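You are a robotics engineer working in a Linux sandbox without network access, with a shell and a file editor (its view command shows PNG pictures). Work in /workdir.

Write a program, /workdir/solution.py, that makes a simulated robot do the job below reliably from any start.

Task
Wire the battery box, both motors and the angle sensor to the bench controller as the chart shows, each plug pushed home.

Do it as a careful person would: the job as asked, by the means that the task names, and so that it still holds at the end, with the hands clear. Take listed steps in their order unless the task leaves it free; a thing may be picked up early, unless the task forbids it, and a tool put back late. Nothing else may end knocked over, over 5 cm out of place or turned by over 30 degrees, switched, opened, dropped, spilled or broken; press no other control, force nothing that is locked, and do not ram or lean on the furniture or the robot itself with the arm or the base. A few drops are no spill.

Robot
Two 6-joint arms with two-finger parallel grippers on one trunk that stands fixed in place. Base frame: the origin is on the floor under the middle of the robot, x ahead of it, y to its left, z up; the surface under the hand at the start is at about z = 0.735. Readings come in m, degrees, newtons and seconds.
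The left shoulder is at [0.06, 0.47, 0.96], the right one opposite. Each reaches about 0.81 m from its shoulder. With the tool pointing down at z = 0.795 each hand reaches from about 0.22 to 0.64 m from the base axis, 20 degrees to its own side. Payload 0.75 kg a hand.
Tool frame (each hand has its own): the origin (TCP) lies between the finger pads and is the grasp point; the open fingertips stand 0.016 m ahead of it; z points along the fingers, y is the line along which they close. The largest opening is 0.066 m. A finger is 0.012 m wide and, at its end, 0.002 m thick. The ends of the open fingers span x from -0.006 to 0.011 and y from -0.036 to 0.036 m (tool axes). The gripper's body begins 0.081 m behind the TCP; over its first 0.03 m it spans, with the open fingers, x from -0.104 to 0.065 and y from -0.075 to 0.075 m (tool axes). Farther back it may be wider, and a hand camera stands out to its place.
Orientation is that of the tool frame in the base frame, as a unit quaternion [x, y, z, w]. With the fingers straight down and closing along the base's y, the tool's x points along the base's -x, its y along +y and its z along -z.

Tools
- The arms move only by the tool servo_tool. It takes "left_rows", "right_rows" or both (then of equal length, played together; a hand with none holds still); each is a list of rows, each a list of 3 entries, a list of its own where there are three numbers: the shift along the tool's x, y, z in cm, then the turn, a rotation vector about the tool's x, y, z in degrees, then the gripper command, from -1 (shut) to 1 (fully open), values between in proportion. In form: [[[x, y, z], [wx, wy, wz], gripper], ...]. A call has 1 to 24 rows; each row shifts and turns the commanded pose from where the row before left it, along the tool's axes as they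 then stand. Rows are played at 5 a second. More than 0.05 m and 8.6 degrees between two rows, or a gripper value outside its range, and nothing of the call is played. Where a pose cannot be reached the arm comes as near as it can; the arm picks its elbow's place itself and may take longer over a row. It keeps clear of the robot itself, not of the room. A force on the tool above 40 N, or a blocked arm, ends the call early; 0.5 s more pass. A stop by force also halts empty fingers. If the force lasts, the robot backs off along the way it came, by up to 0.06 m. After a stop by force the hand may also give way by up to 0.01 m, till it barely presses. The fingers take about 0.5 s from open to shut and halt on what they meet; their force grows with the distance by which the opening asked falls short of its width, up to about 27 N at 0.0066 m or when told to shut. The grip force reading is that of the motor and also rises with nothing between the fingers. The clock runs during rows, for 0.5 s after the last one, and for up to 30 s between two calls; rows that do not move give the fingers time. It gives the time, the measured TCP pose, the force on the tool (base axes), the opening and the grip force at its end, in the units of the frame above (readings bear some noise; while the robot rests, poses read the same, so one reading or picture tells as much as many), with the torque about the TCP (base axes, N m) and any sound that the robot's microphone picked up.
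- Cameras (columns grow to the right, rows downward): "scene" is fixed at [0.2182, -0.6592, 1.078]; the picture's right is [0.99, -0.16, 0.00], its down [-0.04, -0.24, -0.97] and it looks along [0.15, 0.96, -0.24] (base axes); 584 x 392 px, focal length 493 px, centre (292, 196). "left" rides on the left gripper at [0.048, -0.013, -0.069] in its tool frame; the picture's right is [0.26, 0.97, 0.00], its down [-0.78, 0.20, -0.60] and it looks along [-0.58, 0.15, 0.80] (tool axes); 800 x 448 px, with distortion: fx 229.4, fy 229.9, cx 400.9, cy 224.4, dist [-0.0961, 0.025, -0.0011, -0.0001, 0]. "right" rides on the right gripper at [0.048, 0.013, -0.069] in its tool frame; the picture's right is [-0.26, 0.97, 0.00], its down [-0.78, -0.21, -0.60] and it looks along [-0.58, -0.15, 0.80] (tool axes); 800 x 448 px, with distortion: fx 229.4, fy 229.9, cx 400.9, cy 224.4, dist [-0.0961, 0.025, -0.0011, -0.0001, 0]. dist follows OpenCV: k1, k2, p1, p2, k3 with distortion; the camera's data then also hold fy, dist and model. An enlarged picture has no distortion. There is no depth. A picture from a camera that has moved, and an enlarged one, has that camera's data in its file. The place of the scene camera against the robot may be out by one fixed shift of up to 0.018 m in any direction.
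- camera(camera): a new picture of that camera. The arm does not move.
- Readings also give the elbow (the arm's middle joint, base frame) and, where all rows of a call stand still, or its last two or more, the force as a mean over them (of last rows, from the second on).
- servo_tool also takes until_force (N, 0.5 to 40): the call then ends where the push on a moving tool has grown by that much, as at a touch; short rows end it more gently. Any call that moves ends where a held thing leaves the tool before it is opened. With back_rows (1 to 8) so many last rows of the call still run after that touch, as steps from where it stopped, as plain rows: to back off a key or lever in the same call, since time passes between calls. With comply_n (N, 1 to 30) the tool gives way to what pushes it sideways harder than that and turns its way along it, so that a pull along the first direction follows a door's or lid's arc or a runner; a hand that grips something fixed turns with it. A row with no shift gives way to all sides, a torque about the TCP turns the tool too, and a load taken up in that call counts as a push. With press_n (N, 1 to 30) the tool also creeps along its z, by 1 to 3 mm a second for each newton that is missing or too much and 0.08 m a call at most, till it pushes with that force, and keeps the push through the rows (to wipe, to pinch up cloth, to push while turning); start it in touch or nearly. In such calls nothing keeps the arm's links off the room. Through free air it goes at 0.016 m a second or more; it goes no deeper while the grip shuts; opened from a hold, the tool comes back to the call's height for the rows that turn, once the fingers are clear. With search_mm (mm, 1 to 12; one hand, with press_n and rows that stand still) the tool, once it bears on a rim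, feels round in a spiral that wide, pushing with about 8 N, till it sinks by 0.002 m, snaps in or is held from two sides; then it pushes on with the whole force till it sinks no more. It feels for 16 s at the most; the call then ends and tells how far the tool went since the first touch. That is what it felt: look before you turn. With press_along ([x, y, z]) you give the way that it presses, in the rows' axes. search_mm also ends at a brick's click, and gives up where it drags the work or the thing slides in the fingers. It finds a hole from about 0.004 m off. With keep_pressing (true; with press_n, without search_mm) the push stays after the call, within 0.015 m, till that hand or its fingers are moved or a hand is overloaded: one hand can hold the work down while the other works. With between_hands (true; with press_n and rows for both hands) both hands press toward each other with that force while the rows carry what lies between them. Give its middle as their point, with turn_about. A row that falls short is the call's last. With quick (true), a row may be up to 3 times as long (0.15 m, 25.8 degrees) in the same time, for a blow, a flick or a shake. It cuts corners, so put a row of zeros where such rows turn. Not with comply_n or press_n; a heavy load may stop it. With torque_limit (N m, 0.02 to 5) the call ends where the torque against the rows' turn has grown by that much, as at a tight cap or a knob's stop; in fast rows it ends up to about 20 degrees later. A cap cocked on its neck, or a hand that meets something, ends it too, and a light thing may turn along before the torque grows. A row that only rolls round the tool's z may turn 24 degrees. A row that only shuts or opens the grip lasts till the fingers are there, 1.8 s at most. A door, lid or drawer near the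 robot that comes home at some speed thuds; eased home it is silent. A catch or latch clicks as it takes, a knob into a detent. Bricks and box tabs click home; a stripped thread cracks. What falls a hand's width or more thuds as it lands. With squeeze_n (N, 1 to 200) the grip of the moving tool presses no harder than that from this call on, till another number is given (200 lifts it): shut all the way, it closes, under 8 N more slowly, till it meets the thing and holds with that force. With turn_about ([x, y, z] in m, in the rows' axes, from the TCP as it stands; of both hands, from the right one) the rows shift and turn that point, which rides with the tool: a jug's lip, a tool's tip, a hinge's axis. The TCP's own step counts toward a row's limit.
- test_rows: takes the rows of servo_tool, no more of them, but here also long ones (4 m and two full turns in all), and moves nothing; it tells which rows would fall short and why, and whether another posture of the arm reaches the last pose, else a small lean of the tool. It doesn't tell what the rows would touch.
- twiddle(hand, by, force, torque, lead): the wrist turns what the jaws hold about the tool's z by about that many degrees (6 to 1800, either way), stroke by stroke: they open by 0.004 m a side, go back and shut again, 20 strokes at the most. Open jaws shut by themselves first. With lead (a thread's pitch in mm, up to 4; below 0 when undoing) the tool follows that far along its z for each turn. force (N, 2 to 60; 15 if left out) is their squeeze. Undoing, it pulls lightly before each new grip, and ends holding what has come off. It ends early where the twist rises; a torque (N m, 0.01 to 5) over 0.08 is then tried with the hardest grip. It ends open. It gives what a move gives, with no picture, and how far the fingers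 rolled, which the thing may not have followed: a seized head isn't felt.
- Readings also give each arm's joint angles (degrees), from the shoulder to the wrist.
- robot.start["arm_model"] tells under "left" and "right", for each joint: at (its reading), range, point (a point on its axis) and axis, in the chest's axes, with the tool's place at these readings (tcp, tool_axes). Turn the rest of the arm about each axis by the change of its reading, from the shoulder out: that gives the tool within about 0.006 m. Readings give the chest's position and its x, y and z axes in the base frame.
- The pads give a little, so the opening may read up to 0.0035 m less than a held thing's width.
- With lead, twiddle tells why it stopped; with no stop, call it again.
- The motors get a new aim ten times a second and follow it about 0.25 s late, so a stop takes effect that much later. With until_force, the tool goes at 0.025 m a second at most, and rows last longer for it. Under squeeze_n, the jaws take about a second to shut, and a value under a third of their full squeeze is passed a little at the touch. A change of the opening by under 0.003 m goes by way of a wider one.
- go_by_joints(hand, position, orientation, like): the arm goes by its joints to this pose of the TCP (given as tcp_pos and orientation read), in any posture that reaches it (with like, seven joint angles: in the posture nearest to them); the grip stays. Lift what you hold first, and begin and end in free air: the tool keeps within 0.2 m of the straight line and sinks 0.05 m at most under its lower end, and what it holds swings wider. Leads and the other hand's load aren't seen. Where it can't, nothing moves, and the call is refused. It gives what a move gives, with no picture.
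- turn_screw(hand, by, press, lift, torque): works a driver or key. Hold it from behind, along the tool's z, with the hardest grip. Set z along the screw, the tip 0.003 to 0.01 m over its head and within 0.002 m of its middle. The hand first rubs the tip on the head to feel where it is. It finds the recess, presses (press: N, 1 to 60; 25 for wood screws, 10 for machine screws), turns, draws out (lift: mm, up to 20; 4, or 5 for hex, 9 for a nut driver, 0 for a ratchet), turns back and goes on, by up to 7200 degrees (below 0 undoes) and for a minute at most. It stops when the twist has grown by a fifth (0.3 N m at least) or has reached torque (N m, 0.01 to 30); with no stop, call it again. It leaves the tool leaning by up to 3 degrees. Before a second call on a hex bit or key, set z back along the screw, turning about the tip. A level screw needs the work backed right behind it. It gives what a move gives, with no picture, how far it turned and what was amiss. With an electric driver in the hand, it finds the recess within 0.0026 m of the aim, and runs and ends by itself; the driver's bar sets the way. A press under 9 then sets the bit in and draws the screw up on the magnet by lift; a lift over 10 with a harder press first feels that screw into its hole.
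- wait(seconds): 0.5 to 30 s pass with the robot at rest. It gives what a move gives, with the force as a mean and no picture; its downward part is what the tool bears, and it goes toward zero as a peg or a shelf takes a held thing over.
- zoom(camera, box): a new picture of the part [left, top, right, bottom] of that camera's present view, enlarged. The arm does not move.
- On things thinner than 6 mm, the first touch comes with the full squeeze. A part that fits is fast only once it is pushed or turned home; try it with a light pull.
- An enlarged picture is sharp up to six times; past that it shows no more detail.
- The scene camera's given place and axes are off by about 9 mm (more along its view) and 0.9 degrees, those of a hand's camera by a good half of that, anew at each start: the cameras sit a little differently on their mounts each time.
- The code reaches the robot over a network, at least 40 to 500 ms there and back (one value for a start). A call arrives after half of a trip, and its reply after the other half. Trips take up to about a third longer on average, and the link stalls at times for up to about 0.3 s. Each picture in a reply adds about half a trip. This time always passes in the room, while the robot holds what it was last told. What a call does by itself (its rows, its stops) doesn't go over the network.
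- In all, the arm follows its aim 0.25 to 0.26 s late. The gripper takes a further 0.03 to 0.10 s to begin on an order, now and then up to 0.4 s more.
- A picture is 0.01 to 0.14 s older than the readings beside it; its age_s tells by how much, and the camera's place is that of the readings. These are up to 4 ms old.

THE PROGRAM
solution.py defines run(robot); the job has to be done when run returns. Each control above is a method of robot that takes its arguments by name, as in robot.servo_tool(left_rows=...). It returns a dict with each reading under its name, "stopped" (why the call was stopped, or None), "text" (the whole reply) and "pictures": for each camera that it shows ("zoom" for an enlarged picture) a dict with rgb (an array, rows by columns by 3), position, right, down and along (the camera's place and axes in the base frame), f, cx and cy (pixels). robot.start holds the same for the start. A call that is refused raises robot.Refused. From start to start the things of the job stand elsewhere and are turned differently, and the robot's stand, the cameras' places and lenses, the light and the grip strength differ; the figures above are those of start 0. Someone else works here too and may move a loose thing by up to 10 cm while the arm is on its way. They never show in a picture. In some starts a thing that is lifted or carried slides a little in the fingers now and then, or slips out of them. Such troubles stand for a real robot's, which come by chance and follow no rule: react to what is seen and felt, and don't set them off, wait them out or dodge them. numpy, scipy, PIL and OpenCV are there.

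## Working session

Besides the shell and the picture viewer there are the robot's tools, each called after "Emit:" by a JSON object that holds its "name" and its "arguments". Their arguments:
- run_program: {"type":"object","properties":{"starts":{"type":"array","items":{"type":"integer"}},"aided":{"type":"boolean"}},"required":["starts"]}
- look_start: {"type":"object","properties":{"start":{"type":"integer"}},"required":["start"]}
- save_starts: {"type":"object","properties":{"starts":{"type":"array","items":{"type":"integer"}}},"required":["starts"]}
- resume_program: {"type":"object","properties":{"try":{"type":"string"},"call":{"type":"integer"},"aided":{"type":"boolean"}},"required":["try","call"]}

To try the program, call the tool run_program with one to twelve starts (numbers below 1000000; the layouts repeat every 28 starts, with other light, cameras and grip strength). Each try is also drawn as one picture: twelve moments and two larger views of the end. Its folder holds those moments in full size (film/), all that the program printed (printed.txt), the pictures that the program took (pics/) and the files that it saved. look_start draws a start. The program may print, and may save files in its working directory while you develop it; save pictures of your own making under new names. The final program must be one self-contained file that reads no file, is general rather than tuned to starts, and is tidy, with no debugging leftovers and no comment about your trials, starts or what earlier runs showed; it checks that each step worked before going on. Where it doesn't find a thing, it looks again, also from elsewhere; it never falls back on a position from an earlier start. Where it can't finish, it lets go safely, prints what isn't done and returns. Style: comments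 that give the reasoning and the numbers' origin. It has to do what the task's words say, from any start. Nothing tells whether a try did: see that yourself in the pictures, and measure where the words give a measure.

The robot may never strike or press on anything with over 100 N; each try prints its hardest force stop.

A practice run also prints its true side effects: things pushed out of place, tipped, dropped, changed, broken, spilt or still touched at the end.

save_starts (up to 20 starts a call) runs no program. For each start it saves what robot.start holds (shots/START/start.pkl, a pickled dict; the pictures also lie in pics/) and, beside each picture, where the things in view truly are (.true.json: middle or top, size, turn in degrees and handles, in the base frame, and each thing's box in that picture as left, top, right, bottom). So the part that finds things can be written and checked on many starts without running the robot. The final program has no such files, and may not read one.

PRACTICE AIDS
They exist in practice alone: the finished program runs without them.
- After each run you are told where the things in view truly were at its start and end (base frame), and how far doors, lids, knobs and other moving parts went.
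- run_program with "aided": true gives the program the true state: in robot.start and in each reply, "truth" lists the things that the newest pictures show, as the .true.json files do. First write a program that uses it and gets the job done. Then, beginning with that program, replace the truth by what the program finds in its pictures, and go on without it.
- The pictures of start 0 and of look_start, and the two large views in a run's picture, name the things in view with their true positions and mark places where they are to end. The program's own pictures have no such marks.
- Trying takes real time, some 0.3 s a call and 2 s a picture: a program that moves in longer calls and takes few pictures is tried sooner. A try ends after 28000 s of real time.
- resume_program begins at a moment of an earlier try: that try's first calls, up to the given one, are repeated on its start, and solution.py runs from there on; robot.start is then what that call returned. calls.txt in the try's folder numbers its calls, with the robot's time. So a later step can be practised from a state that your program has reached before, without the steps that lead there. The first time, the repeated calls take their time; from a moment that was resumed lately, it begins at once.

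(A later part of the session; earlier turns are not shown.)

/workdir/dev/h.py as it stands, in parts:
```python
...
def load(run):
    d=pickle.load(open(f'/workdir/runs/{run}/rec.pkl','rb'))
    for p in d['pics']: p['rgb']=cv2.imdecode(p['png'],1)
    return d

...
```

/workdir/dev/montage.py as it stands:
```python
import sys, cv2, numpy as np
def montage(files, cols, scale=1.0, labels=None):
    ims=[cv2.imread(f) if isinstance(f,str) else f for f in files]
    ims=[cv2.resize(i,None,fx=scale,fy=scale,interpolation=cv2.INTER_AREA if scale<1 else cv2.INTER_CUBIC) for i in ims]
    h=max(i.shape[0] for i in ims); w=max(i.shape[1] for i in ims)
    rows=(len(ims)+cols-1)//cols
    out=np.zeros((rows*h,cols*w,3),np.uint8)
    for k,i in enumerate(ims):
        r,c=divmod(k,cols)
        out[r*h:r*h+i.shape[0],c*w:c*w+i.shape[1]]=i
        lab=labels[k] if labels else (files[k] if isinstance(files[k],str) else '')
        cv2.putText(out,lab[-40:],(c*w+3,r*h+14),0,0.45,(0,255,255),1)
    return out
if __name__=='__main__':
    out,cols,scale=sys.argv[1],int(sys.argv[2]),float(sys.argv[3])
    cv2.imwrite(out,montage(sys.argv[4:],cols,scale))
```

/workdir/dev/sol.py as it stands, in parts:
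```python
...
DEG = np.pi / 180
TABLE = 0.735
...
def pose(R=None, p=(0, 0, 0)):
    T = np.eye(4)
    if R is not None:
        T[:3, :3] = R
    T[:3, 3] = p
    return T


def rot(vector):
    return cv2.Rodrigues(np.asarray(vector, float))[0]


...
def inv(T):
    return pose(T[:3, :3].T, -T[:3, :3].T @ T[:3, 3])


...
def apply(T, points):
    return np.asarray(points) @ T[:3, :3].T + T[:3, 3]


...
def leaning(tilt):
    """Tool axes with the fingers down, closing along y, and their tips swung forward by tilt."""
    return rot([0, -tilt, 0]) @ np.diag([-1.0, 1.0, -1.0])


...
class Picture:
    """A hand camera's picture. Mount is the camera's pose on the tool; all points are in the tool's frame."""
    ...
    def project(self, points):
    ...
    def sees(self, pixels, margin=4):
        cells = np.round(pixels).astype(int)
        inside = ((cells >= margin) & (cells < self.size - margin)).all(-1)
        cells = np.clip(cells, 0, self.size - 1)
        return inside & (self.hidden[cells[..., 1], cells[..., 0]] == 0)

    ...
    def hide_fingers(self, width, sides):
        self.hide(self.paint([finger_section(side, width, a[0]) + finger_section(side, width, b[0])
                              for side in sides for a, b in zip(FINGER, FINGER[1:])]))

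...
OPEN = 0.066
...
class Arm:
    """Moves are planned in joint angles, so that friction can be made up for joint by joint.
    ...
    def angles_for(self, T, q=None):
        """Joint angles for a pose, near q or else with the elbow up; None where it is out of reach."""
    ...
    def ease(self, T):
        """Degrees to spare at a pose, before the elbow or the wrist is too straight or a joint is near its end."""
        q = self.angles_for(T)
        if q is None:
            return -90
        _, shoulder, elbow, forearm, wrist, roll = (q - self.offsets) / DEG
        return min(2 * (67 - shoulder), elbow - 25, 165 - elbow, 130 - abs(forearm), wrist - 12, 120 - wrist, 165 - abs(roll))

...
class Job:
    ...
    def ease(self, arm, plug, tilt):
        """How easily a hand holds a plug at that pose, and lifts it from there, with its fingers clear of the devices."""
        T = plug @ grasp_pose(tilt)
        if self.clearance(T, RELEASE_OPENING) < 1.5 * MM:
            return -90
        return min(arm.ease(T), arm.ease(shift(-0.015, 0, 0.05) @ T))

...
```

View /workdir/view/m.jpg

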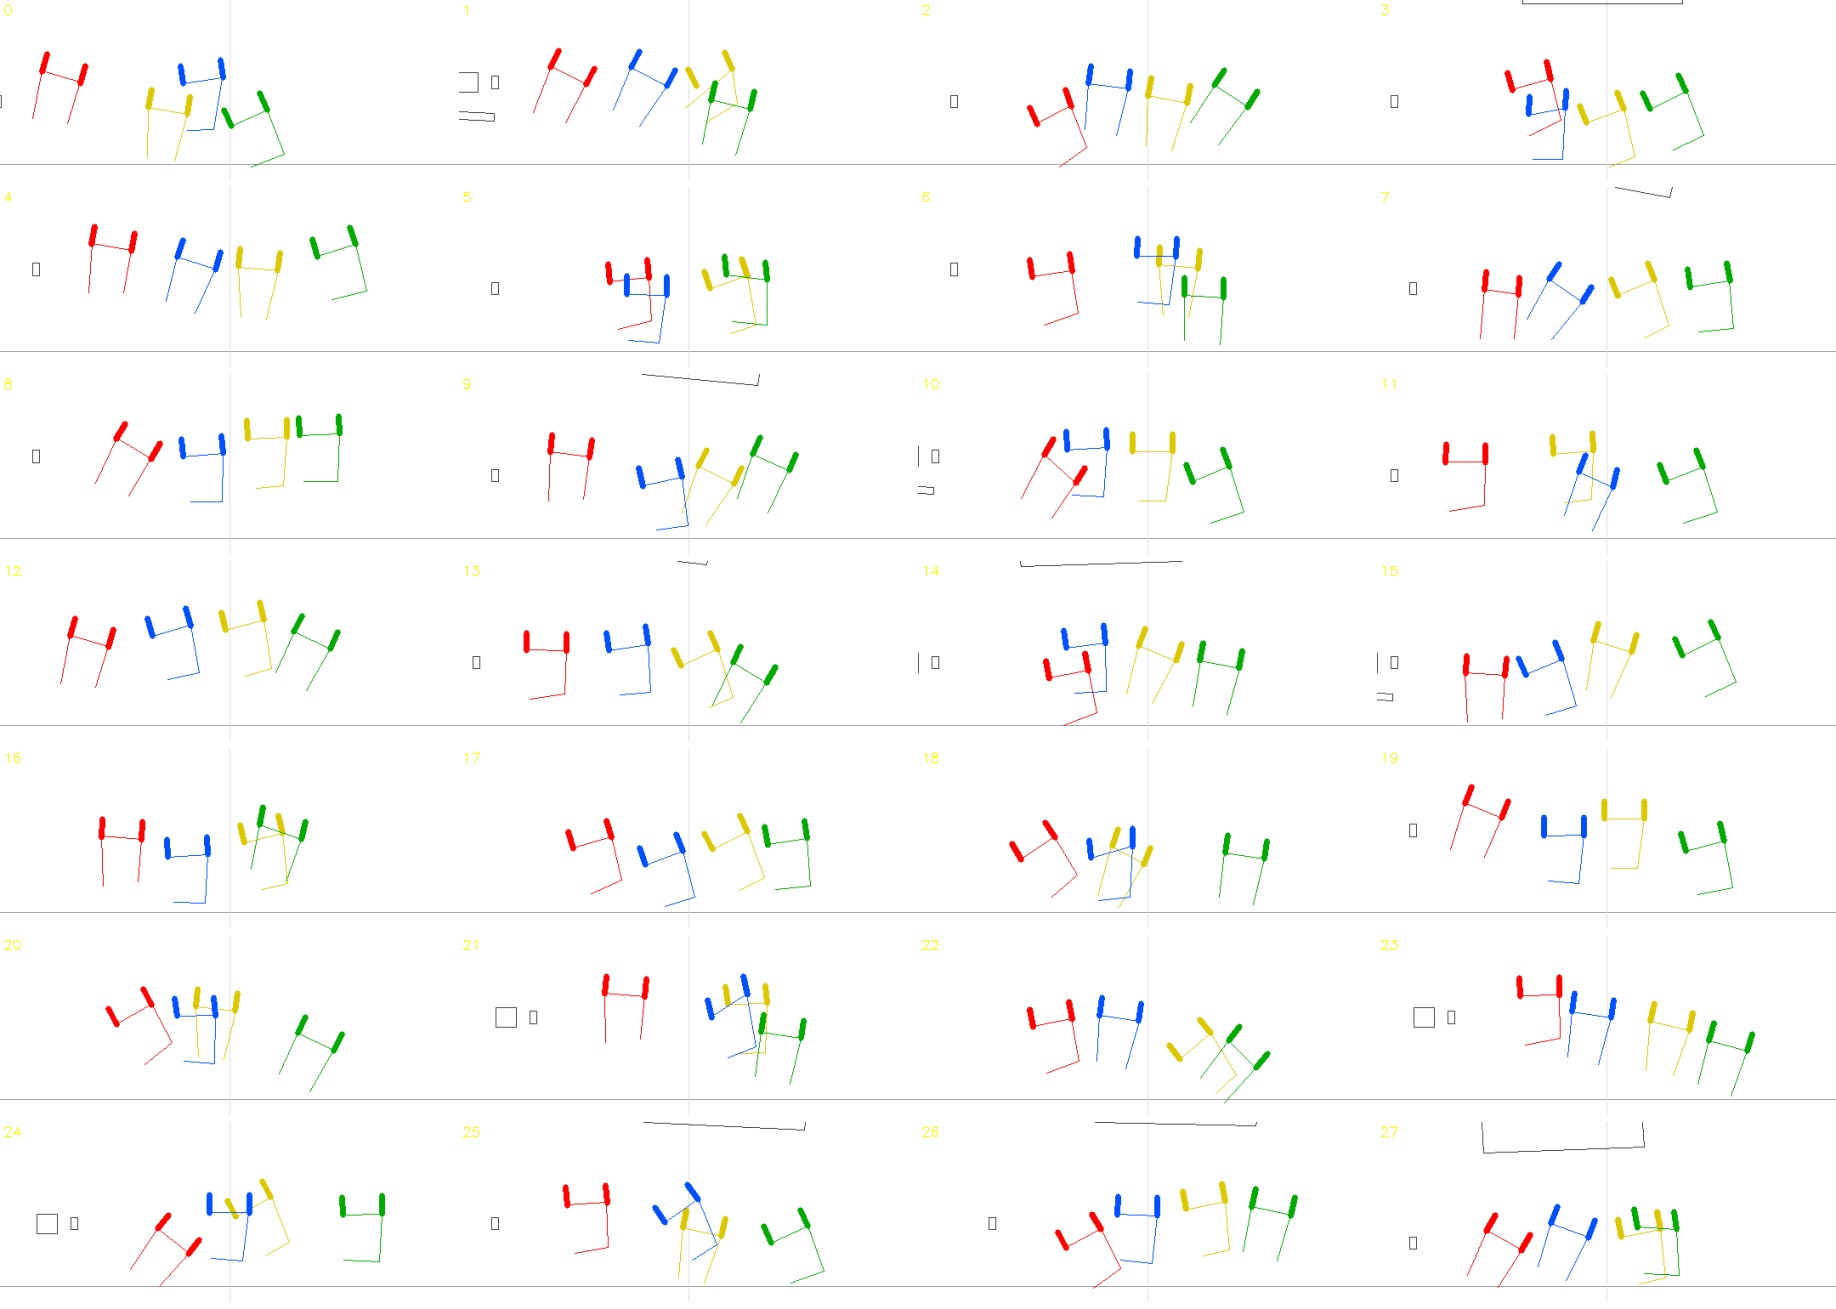

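```bash
cd /workdir/runs/013_start0; ls | head -100; ls film; grep -v "press " log.txt | head -150
```

```text
calls.txt
film
film.png
log.txt
pics
printed.txt
rec.pkl
solution.py
v002.jpg
v004.jpg
v006.jpg
v008.jpg
v010.jpg
v012.jpg
v013.jpg
v015.jpg
v019.jpg
v025.jpg
v027.jpg
v044.jpg
v046.jpg
v050.jpg
v057.jpg
v059.jpg
v076.jpg
v077.jpg
v079.jpg
v083.jpg
v089.jpg
v091.jpg
v110.jpg
v112.jpg
v115.jpg
v123.jpg
v125.jpg
v142.jpg
v146.jpg
v148.jpg
v152.jpg
v154.jpg
v156.jpg
v160.jpg
v161.jpg
v163.jpg
v166.jpg
v176.jpg
v177.jpg
v179.jpg
v182.jpg
v189.jpg
v191.jpg
v198.jpg
v216.jpg
v218.jpg
v222.jpg
v229.jpg
v231.jpg
v248.jpg
v250.jpg
v252.jpg
v256.jpg
v262.jpg
v265.jpg
v268.jpg
v287.jpg
v290.jpg
v294.jpg
v306.jpg
v309.jpg
v312.jpg
v326.jpg
v328.jpg
v332.jpg
v340.jpg
v343.jpg
00_0s.png
01_31s.png
02_55s.png
03_93s.png
04_118s.png
05_151s.png
06_188s.png
07_236s.png
08_296s.png
09_411s.png
10_517s.png
11_630s.png
[2]   find_mount: 59/66 change [ 2.   2.5 -4.8  0.   0.1 -0. ]
[4]   find_mount: 58/65 change [ 2.1  0.6 -8.7  0.3  0.1 -0.2]
[6]   find_row: 145/237 change [-5.   1.8  8.1 -0.3 -1.6 -3.8]
[6]   find_row: 148/240 change [  4.  -30.8   4.1  -0.1  -1.6  -3.8]
[8]   find_row: 300/328 change [  0.7 -26.1   3.6  -1.8  -0.5   0.1]
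[8]   row [477 112 735]@1 [ 0.  -0.3 -0.  -0.9  1.6 -0.3]
[10]   find_row: 267/292 change [-2.5  0.4  3.   2.1 -3.4  0.6]
[10]   row [474 118 735]@1 [ 0.   0.5 -1.2  0.3  4.3  0.4]
[10] connect red
[12]   find_plug: 132/148 change [ 1.5  3.8 -4.4 -1.1  0.6 -1.6]
[13]   find_plug: 134/148 change [ 0.3  1.7 -3.4  1.3  0.8 -1.3]
[13] survey -> ['[417 386 742]@-16', '[447 489 742]@-17']
[13] pick left red [417 386 742]@-16 0.140
[15]   find_plug: 128/148 change [-1.1 -0.1 -0.8 -2.4  2.6 -1. ]
[19]   grip: 130/148 change [ 0.8 -0.4  0.3  1.6 -0.6 -0.2]
[21]   width 0.0149 held off [-0.3  0.  -0.1  0.   0.1  0. ] F [ 2.3 -0.6  3.5]
[22] insert left red PWR
[25]   sight: 89/110 change [-0.4  0.3  0.6 -0.2  0.3 -0.8]
[25]   sight: 130/137 change [-3.9 -4.7 -4.2 -1.1  2.9 -1.2]
[25]   row [483 109 735]@-0 [-0.   1.4 -1.4 -1.3  1.6 -0.1]
[27]   sight: 91/111 change [ 0.  -0.1 -0.  -0.3 -1.  -0.3]
[27]   sight: 89/89 change [-0.6  1.6  1.5  0.3 -0.5  0.3]
[35]    ! None ['heard: snap']
[38]   pushed True [ 1.3  1.4 -2.5  0.  -0.1 -0. ] q [35.6 37.8 89.5 -5.  46.  40.4]
[42] connect red
[44]   find_plug: 129/148 change [ 0.1  0.  -0.7 -1.8 -0.5 -2.5]
[44] survey -> ['[443 416 742]@43']
[44] pick left red [443 416 742]@43 0.140
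[46]   find_plug: 128/148 change [ 3.   1.3 -5.7  1.4 -1.7 -2.5]
[50]   grip: 129/148 change [-2.5 -0.3  1.3 -2.5  0.9 -0.5]
[53]   width 0.0148 held off [0.1 0.  0.  0.  0.3 0. ] F [ 4.1 -0.6 -0.4]
[54] insert left red battery box
[57]   sight: 90/109 change [ 0.2  0.3  0.4 -0.1  0.5  0.2]
[57]   sight: 100/101 change [-3.4  4.2  4.3 -0.4 -1.6  1.1]
[57]   row [479 115 735]@-0 [-0.3  0.6 -0.6 -0.2  2.6 -0.3]
[59]   sight: 91/109 change [-0.  -0.1  0.4 -0.  -1.  -0. ]
[59]   sight: 68/68 change [ 0.6  0.2 -0.6 -0.1  0.   0. ]
[67]    ! None ['heard: snap']
[70]   pushed True [-0.1  0.3  0.1 -0.1  0.2 -0. ] q [ 12.9  26.1 112.7  -3.6  31.   15.3]
[74] connect yellow
[76]   find_plug: 134/148 change [-1.3 -0.8 -0.1  0.4  0.4  5.5]
[77]   find_plug: 100/148 change [ 1.5  0.5 -0.8  0.2  1.1  5.5]
[77] survey -> ['[341 103 742]@-9', '[358 207 742]@-9']
[77] pick left yellow [358 207 742]@-9 0.140
[79]   find_plug: 116/148 change [-0.2  0.5 -1.8  0.5 -0.6  5.6]
[83]   grip: 116/148 change [ 0.2 -0.1 -0.1 -0.4  0.3 -0.1]
[85]   width 0.0152 held off [ 0.3  0.   1.   0.  -0.2  0. ] F [-1.9  1.5  1.2]
[86] insert left yellow winch motor
[89]   sight: 62/107 change [ 2.2  0.1 -2.  -0.3  1.3 -0.1]
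[89]   sight: 128/132 change [-1.8  1.7  3.9  0.7 -1.1  0.5]
[89]   row [478 116 735]@-0 [-0.3  0.4 -0.7 -0.   3.3 -0.3]
[91]   sight: 62/108 change [-0.7  0.1  0.4 -0.5 -1.7  0.4]
[91]   sight: 95/105 change [ 0.   0.2 -0.9  0.   0.4 -0.3]
[101]    ! None ['heard: snap']
[104]   pushed True [-0.4 -0.3  0.1 -0.   0.1  0.2] q [ 26.4  30.1 104.7  -5.6  35.6  30.3]
[108] connect yellow
[110]   find_plug: 130/148 change [ 1.5  0.4  1.   0.2  1.1 -0.7]
[110] survey -> ['[336 100 742]@-46']
[110] pick left yellow [336 100 742]@-46 0.140
[112]   find_plug: 132/148 change [ 0.5 -0.3 -0.5 -0.6  0.5 -0.9]
[115]   grip: 130/148 change [ 0.5  0.1  0.2  0.2 -0.6  0.1]
[119]   width 0.0151 held off [-0.3  0.   0.   0.   0.   0. ] F [ 1.2 -1.2  0.3]
[120] insert left yellow B
[123]   sight: 96/110 change [ 0.   0.1  0.2 -0.1  1.5 -0.3]
[123]   sight: 110/120 change [-1.9  0.7 -2.  -0.1  1.8 -0.1]
[123]   row [479 115 735]@-0 [-0.1  0.6 -0.8 -0.4  2.9  0.1]
[125]   sight: 94/110 change [ 0.1  0.   0.2  0.  -2.1 -0.2]
[125]   sight: 89/89 change [-0.3  0.1  0.9 -0.  -0.4  0.1]
[133]    ! None ['heard: snap']
[136]   pushed True [-0.5 -0.1  0.1 -0.2  0.4 -0.3] q [41.5 44.1 76.9 -4.3 51.9 43.8]
[140] connect blue
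[142]   find_plug: 100/110 change [ 0.4 -3.1 -4.2 -2.2 -0.5 -2. ]
[146]   find_plug: 137/148 change [-0.1  1.  -1.2 -1.1  0.8 -5.8]
[146] survey -> ['[441  15 742]@-2', '[452 138 742]@-6']
[146] pick left blue [452 138 742]@-6 0.279
[148]   find_plug: 71/148 change [1.4 4.  0.6 0.5 0.  9.1]
[148] TROUBLE in pick the blue plug no longer lies where it was seen
[148] TROUBLE in connect the blue plug no longer lies where it was seen
[150] connect blue
[152]   find_plug: 77/86 change [-2.5  0.5 -3.3  1.6 -0.8 11.5]
[154]   find_plug: 137/148 change [ 0.6 -0.2 -0.5 -1.4  1.3 -5.3]
[154] survey -> ['[442  15 742]@176', '[452 140 742]@-5']
[154] pick left blue [452 140 742]@-5 0.279
[156]   find_plug: 72/148 change [0.1 3.8 0.3 0.5 0.  9.1]
[156] TROUBLE in pick the blue plug no longer lies where it was seen
[156] TROUBLE in connect the blue plug no longer lies where it was seen
[158] connect green
[160]   find_plug: 137/148 change [ 1.6  0.1 -0.6  0.8 -0.3 -5.8]
[161]   find_plug: 131/148 change [ 2.4  0.5 -1.6  1.7 -0.  -5. ]
[161] survey -> ['[351 -83 742]@25', '[307  14 742]@24']
[161] pick right green [351 -83 742]@25 0.209
[163]   find_plug: 131/148 change [-3.1  1.1  0.8 -0.1  2.  -5.2]
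[166]   grip: 131/148 change [ 0.9 -0.2  0.7 -1.4 -0.2 -0.4]
[168]   width 0.0147 held off [ 0.4  0.  -0.4  0.  -0.1  0. ] F [-2.8 -6.   1. ]
[169] insert right green angle sensor
[170]    ! stopped in row 1 (right hand): the held thing left the tool; the commanded pose is now the measured one ['stopped in row 1 (right hand): the held thing left the tool; the commanded pose is now the measured one']
[170] TROUBLE in insert the right arm was stopped: stopped in row 1 (right hand): the held thing left the tool; the commanded pose is now the measured one
[170] TROUBLE in connect the right arm was stopped: stopped in row 1 (right hand): the held thing left the tool; the commanded pose is now the measured one
[174] connect green
[176]   find_plug: 136/148 change [-1.   0.5 -1.5  0.7 -0.2 -5.6]
[177]   find_plug: 133/148 change [ 3.3  0.7 -2.   1.3  0.7  7.1]
[177] survey -> ['[347 -92 742]@22', '[305  13 742]@24']
[177] pick right green [347 -92 742]@22 0.209
[179]   find_plug: 132/148 change [-2.6 -0.1  0.5 -0.6  0.5  6.7]
[182]   grip: 113/148 change [ 0.9 -0.4  0.1 -2.6 -0.4 -1.1]
[185]   width 0.015 held off [-1.   0.  -0.4  0.  -0.   0. ] F [-0.5 -0.4  0.3]
[186] insert right green angle sensor
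[189]   sight: 95/113 change [-0.7 -0.2  1.1  0.4  1.7 -0.1]
[189]   sight: 120/120 change [-5.2 -1.2 -0.4 -0.3  0.2  0.2]
[189]   row [480 116 735]@-0 [ 0.7  0.3 -0.6 -1.3  1.7  0.9]
[191]   sight: 88/113 change [ 0.5 -0.2 -0.5  0.  -0.8 -0.2]
[191]   sight: 96/96 change [ 0.5  0.4 -0.8 -0.3  0.1  0.5]
[198]   sight: 89/113 change [ 0.1 -0.  -0.1 -0.  -0.4 -0. ]
[198]   sight: 95/95 change [ 0.3 -0.2 -0.9  0.3  0.5 -0.9]
[207]    ! None ['heard: snap']
[210]   pushed True [ 1.9 -0.5 -0.8  0.   0.1 -0.2] q [40.1 40.  85.8 -9.6 44.7 46.2]
[214] connect green
[216]   find_plug: 131/148 change [ 2.5 -0.3 -1.   1.4  0.7 -0.1]
[216] survey -> ['[311   9 742]@60']
[216] pick left green [311   9 742]@60 0.279
[218]   find_plug: 129/148 change [ 2.7 -0.1 -1.8  0.4  0.3 -0.3]
[222]   grip: 115/148 change [ 0.8  0.7 -0.1  2.  -0.5  0.4]
[225]   width 0.015 held off [ 0.2  0.   0.   0.  -0.1  0. ] F [-0.9  1.3  3.8]
[226] insert left green 2
[229]   sight: 88/111 change [-0.9  0.1  1.2 -0.8  2.5  0.5]
[229]   sight: 113/127 change [-0.3  0.1 -1.  -0.6  1.3 -0.5]
[229]   row [481 115 735]@-0 [-0.1  0.6 -0.6 -0.9  2.4  0.3]
[231]   sight: 93/112 change [-0.5 -0.1  0.2 -0.1 -0.3 -0.2]
[231]   sight: 100/108 change [-0.5  0.7  0.9  0.7  0.1  0.6]
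[239]    ! None ['heard: snap']
[242]   pushed True [ 0.1  0.1 -0.2 -0.4 -0.3  0.3] q [ 52.1  54.8  57.3 -15.4  55.8  58.7]
[246] connect blue
[248]   find_plug: 60/97 change [ 0.1 -2.3  0.1 -1.  -0.7 -2.6]
[250]   find_plug: 137/148 change [-0.7  1.7 -1.3 -1.3  0.6 -6. ]
[250] survey -> ['[444  15 742]@-3', '[458 137 742]@-6']
[250] pick left blue [458 137 742]@-6 0.349
[252]   find_plug: 90/148 change [ 2.6  4.7 -0.2  0.1 -0.3  8.8]
[256]   grip: 102/148 change [ 2.8  0.3 -2.3  4.3 -0.5  1.2]
[258]   width 0.0154 held off [ 0.8  0.   0.7  0.  -0.2  0. ] F [-4.4  6.   2.4]
[259] insert left blue A
[260]    ! None ['heard: pop']
[262]   sight: 44/111 change [-0.5  0.4  0.9 -0.4 15.5 -0.7]
[262]   sight: 148/171 change [ 1.8 -1.5  1.3  0.1 -2.2 -0.1]
[262]   row [479 116 735]@0 [-0.2  0.5 -0.5 -0.5  2.6  0.1]
[265]   sight: 44/113 change [  0.    0.2  -0.9   0.2 -11.8   0.9]
[265]   sight: 54/78 change [-0.3 -0.7  0.3  0.8  0.9 -0.2]
[268]   sight: 52/111 change [ 0.2  0.2  1.  -0.2 -1.8  0.5]
[268]   sight: 90/96 change [-0.   0.8 -0.  -0.1  1.5  0.4]
[278]    ! None ['heard: snap']
[281]   pushed True [ 2.8  1.2 -0.8 -0.2 -0.1  0.3] q [ 43.   35.9  96.9 -27.2  31.1  63.6]
```

```bash
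cd /workdir/runs/013_start0; python3 ../../dev/montage.py ../../view/m.jpg 3 0.9 film/03* film/05* film/07* film/08* film/09* film/11*; python3 -c "
import cv2;print(cv2.imread('film/03_93s.png').shape)"; ls pics | tail -30
```

```text
(400, 640, 3)
330_zoom.json
330_zoom.png
331_left.json
331_left.png
333_zoom.json
333_zoom.png
337_zoom.json
337_zoom.png
349_left.json
349_left.png
350_zoom.json
350_zoom.png
351_left.json
351_left.png
353_zoom.json
353_zoom.png
356_zoom.json
356_zoom.png
370_left.json
370_left.png
371_zoom.json
371_zoom.png
374_zoom.json
374_zoom.png
378_zoom.json
378_zoom.png
386_zoom.json
386_zoom.png
389_zoom.json
389_zoom.png
```

View /workdir/view/m.jpg

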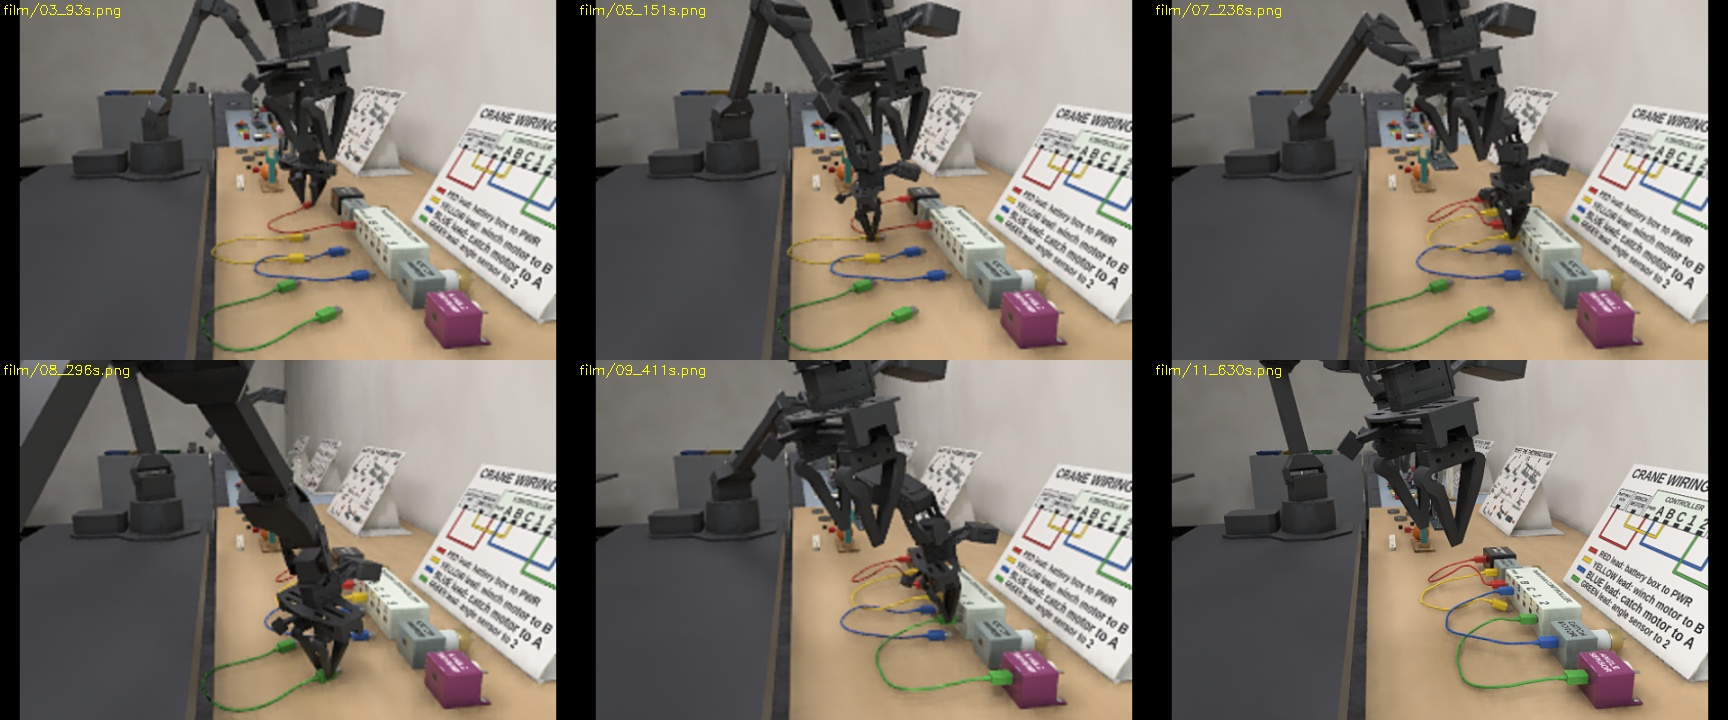

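```bash
cd /workdir/runs/013_start0; python3 ../../dev/montage.py ../../view/m.jpg 3 0.75 v079.jpg v083.jpg v089.jpg v252.jpg v256.jpg v262.jpg v290.jpg v294.jpg v306.jpg; cat printed.txt | tail -20
```

```text
Trying again: the blue plug no longer lies where it was seen.
Trying again: the blue plug no longer lies where it was seen.
Trying again: the right arm was stopped: stopped in row 1 (right hand): the held thing left the tool; the commanded pose is now the measured one.
Home: ['2', 'A', 'B', 'PWR', 'angle sensor', 'battery box', 'catch motor', 'winch motor']
```

View /workdir/view/m.jpg

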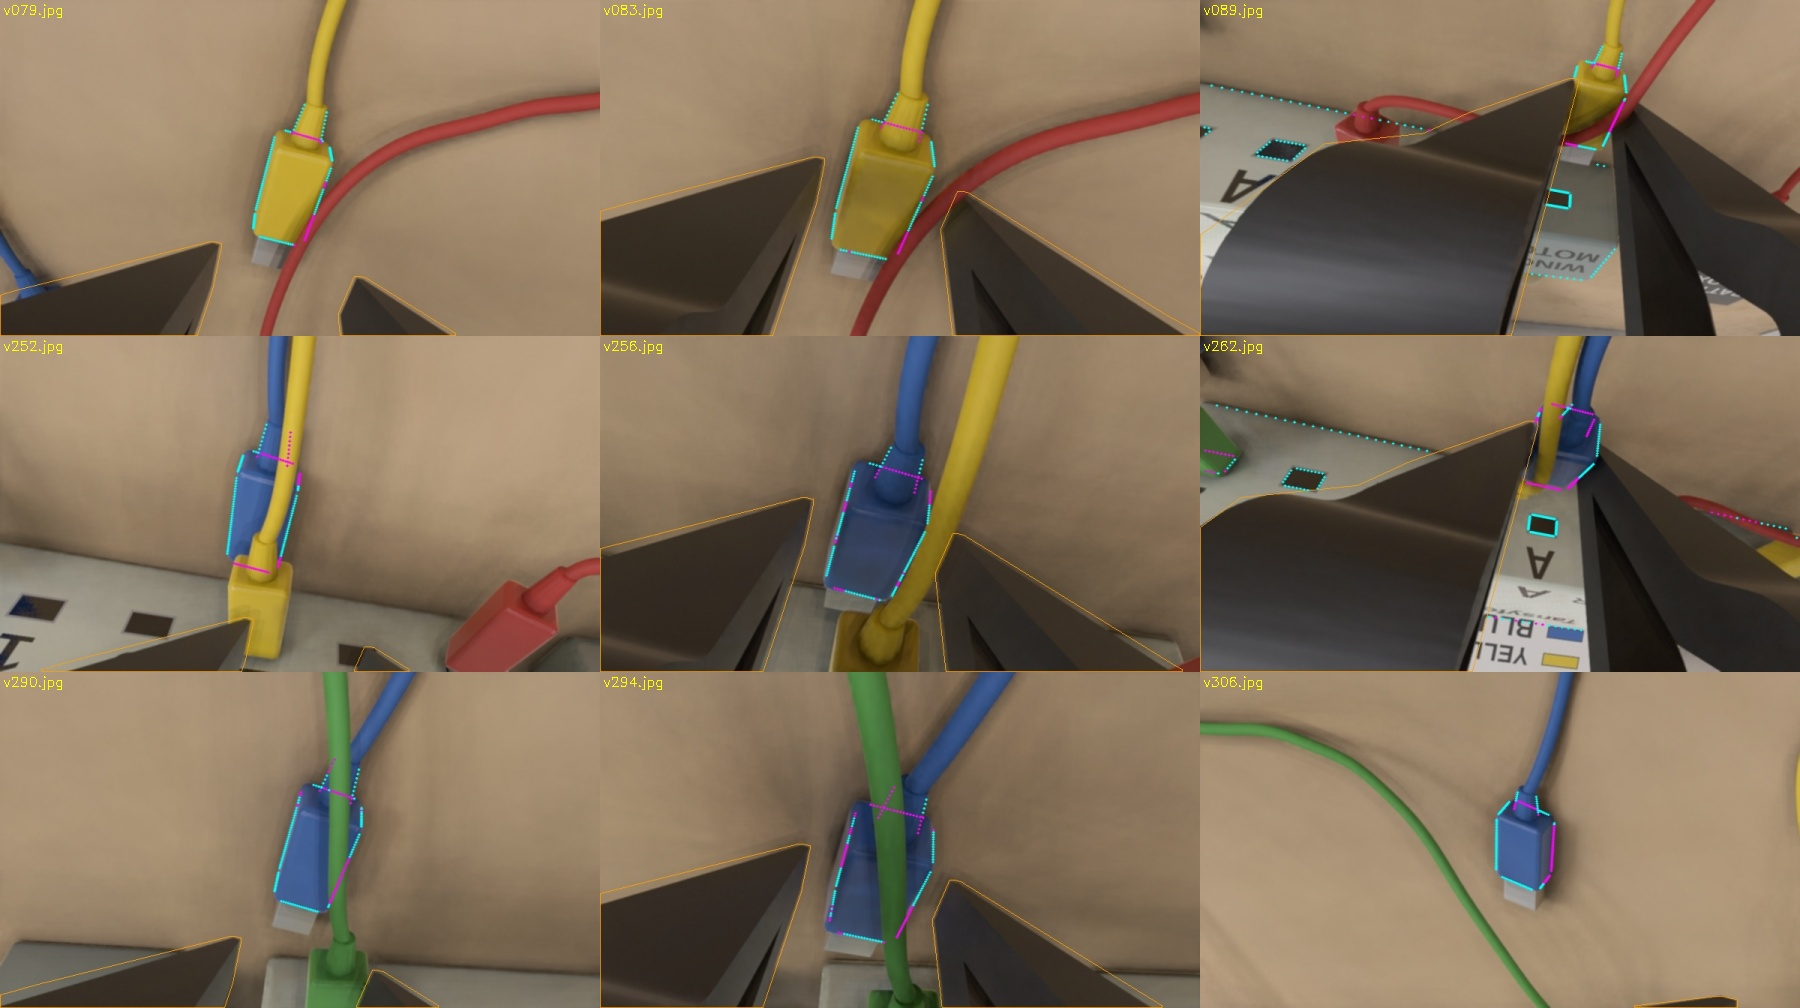

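```bash
cd /workdir/dev; cat > t9.py <<'E'
import pickle,sys,numpy as np,cv2
from sol import *
from montage import montage
class R: pass
r=R(); r.start=pickle.load(open('/workdir/shots/0/start.pkl','rb'))
arm=Arm(r,'left')
print(arm.mount.round(3), arm.model_points[:2])
X,Y=np.meshgrid(np.arange(0.62,0.18,-0.004),np.arange(0.62,-0.4,-0.004),indexing='ij')
ims=[];lab=[]
for x,y,z,t,yaw in [(0.27,0.26,0.27,14,18),(0.28,0.22,0.26,18,0),(0.27,0.2,0.33,18,0),(0.3,0.2,0.33,14,0),(0.3,0.16,0.33,18,0),(0.3,0.2,0.36,16,0),(0.33,0.2,0.36,10,0),(0.3,0.2,0.33,18,10),(0.33,0.2,0.33,14,-10),(0.35,0.2,0.4,8,0),(0.3,0.24,0.36,14,0),(0.28,0.24,0.33,16,-10)]:
    T=pose(rot([0,0,-yaw*DEG])@leaning(t*DEG),(x,y,TABLE+z))
    p=Picture(arm.view,arm.mount); p.hide_fingers(OPEN,(-1,1))
    vis=p.sees(p.project(apply(inv(T),np.dstack([X,Y,0*X+TABLE+0.01]))))
    vis2=p.sees(p.project(apply(inv(T),np.dstack([X,Y,0*X+TABLE+0.058]))))
    im=np.dstack([vis*200,vis*120+vis2*80,vis2*200]).astype(np.uint8)
    for xx in (0.25,0.5,0.55): im[int((0.62-xx)/0.004)]=(0,255,0)
    im[:,int(0.62/0.004)]=(0,255,0)
    q=arm.angles_for(T)
    print(x,y,z,t,yaw,'ease',round(arm.ease(T)),None if q is None else (q/DEG).round())
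    ims.append(im); lab.append(f'{x},{y},{z},{t},{yaw}')
cv2.imwrite('/workdir/view/m.jpg',montage(ims,3,2,lab))
E
python3 t9.py
```

```text
[[ 0.255 -0.776 -0.577  0.048]
 [ 0.967  0.204  0.153 -0.012]
 [-0.001 -0.597  0.802 -0.071]
 [ 0.     0.     0.     1.   ]] [[0.06   0.47   0.9119]
 [0.06   0.47   0.9599]]
0.27 0.26 0.27 14 18 ease 44 [ 50. -18. 121.  -8.  66.  34.]
0.28 0.22 0.26 18 0 ease 49 [ 58. -10. 116. -17.  66.  63.]
0.27 0.2 0.33 18 0 ease 40 [ 61. -10. 102. -16.  80.  63.]
0.3 0.2 0.33 14 0 ease 39 [ 55.  -5.  96. -11.  81.  56.]
0.3 0.16 0.33 18 0 ease 40 [ 60.  -0.  91. -16.  80.  62.]
0.3 0.2 0.36 16 0 ease 35 [ 56.  -6.  92. -13.  85.  56.]
0.33 0.2 0.36 10 0 ease 30 [49.  0. 84. -7. 90. 49.]
0.3 0.2 0.33 18 10 ease 44 [ 55.  -8. 100. -13.  76.  47.]
0.33 0.2 0.33 14 -10 ease 37 [ 51.  -1.  91. -12.  83.  62.]
0.35 0.2 0.4 8 0 ease 20 [ 46.   5.  69.  -6. 100.  45.]
0.3 0.24 0.36 14 0 ease 35 [ 50. -11.  97. -11.  85.  50.]
0.28 0.24 0.33 16 -10 ease 38 [ 55. -13. 104. -15.  82.  67.]
```

View /workdir/view/m.jpg

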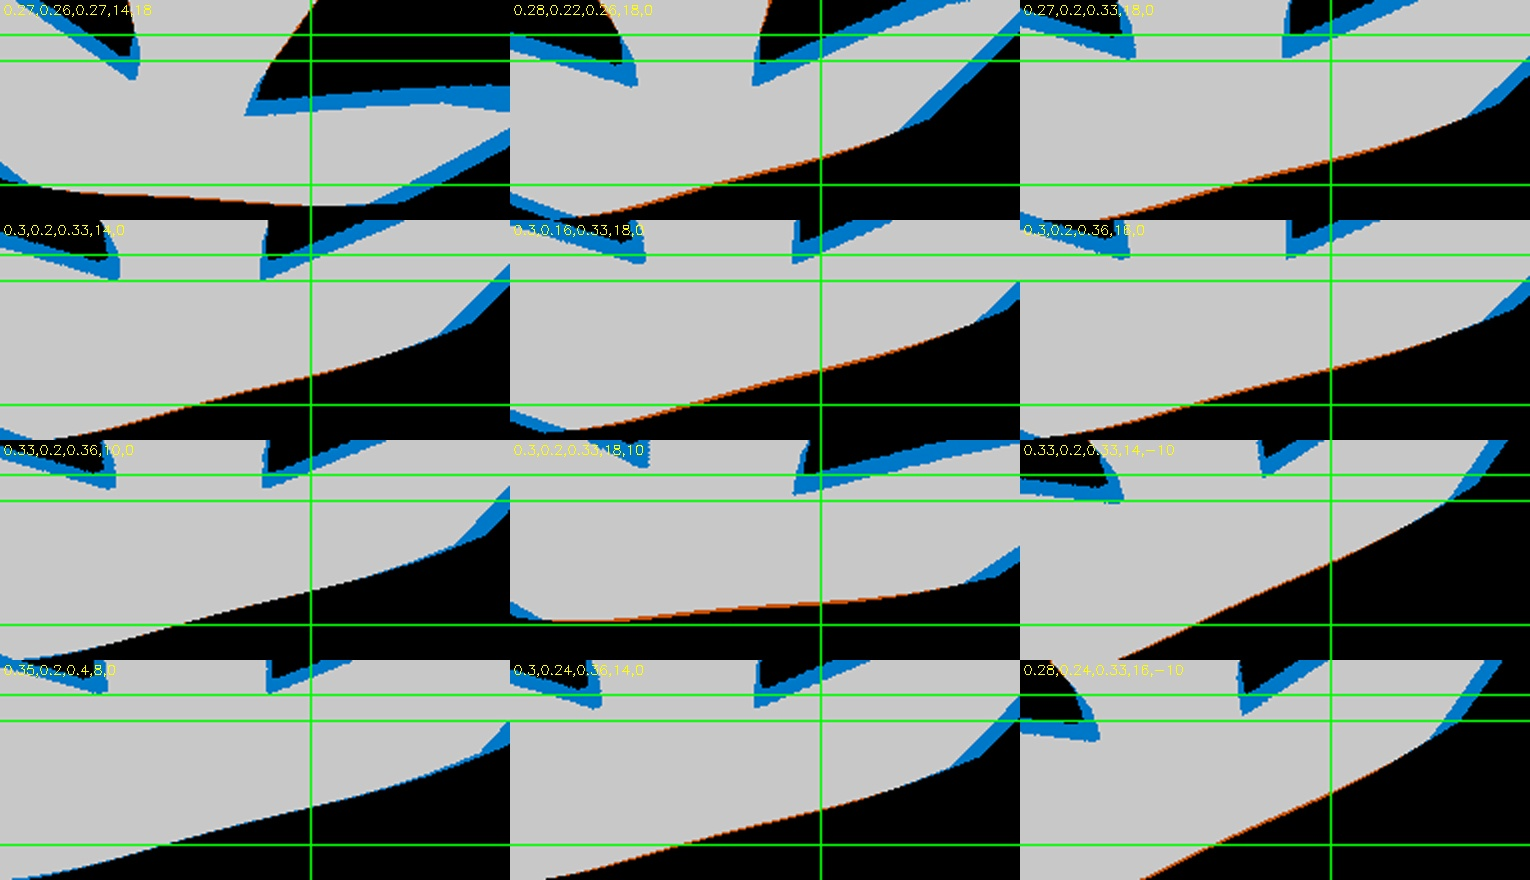

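```bash
cd /workdir/dev; cat > t9.py <<'E'
import pickle,sys,numpy as np,cv2,itertools
from sol import *
from montage import montage
class R: pass
r=R(); r.start=pickle.load(open('/workdir/shots/0/start.pkl','rb'))
arm=Arm(r,'left')
p=Picture(arm.view,arm.mount); p.hide_fingers(OPEN,(-1,1))
X,Y=np.meshgrid(np.arange(0.235,0.55,0.01),np.arange(-0.03,0.55,0.02),indexing='ij')
X2,Y2=np.meshgrid(np.arange(0.46,0.58,0.01),np.arange(-0.03,0.45,0.02),indexing='ij')
out=[]
for x,y,z,t,yaw in itertools.product((0.2,0.22,0.24,0.26,0.28,0.3),(0.22,0.25),(0.3,0.34,0.38,0.42),(10,14,18,22),(0,5,10,15)):
    T=pose(rot([0,0,-yaw*DEG])@leaning(t*DEG),(x,y,TABLE+z))
    vis=p.sees(p.project(apply(inv(T),np.dstack([X,Y,0*X+TABLE+0.01])))).mean()
    vis2=p.sees(p.project(apply(inv(T),np.dstack([X2,Y2,0*X2+TABLE+0.04])))).mean()
    out.append((vis+0.3*vis2,vis,vis2,x,y,z,t,yaw,T))
for zz in (0.3,0.34,0.38,0.42):
  for o in sorted([o for o in out if o[5]==zz],key=lambda o:-o[0])[:5]:
    print(np.round(o[:8],3),round(arm.ease(o[8])),(arm.angles_for(o[8])/DEG).round())
E
python3 t9.py
```

```text
[ 1.219  0.974  0.816  0.22   0.22   0.3   22.    15.   ] 46 [ 69. -21. 119. -19.  70.  59.]
[ 1.207  0.968  0.799  0.2    0.22   0.3   22.    15.   ] 45 [ 74. -22. 120. -20.  72.  63.]
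[ 1.201  0.947  0.847  0.24   0.22   0.3   22.    15.   ] 48 [ 65. -19. 117. -18.  68.  55.]
[ 1.195  0.97   0.75   0.22   0.22   0.3   22.    10.   ] 47 [ 70. -20. 118. -20.  72.  65.]
[ 1.194  0.962  0.771  0.24   0.22   0.3   18.    15.   ] 49 [ 63. -18. 115. -14.  71.  51.]
[ 1.265  0.991  0.913  0.22   0.22   0.34  22.    15.   ] 43 [ 69. -21. 111. -18.  77.  56.]
[ 1.254  0.986  0.892  0.2    0.22   0.34  22.    15.   ] 41 [ 74. -22. 112. -19.  79.  60.]
[ 1.247  0.981  0.885  0.22   0.22   0.34  22.    10.   ] 41 [ 70. -20. 111. -19.  79.  62.]
[ 1.244  0.984  0.865  0.22   0.25   0.34  22.    15.   ] 43 [ 66. -27. 116. -17.  77.  53.]
[ 1.241  0.971  0.899  0.2    0.22   0.34  22.     0.   ] 36 [ 75. -19. 110. -21.  84.  77.]
[ 1.283  0.998  0.951  0.2    0.22   0.38  22.    15.   ] 34 [ 74. -22. 104. -19.  86.  58.]
[ 1.28   0.999  0.938  0.2    0.22   0.38  22.    10.   ] 32 [ 74. -21. 103. -20.  88.  63.]
[ 1.272  0.998  0.913  0.2    0.25   0.38  22.    10.   ] 32 [ 72. -26. 108. -19.  88.  61.]
[ 1.272  0.994  0.927  0.24   0.22   0.38  18.    15.   ] 34 [ 63. -18. 100. -13.  86.  47.]
[ 1.27   0.985  0.948  0.2    0.22   0.38  22.     5.   ] 31 [ 75. -20. 103. -21.  89.  69.]
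[ 1.296  1.     0.986  0.2    0.22   0.42  22.    15.   ] 27 [ 74. -20.  95. -19.  93.  56.]
[ 1.292  1.     0.972  0.2    0.25   0.42  22.    15.   ] 26 [ 71. -26.  99. -18.  94.  53.]
[ 1.287  0.993  0.983  0.2    0.22   0.42  22.    10.   ] 25 [ 74. -19.  94. -20.  95.  61.]
[ 1.285  0.999  0.955  0.22   0.22   0.42  18.    10.   ] 24 [ 67. -17.  91. -15.  96.  55.]
[ 1.285  0.998  0.958  0.22   0.22   0.42  18.    15.   ] 26 [ 67. -18.  92. -14.  94.  49.]
```

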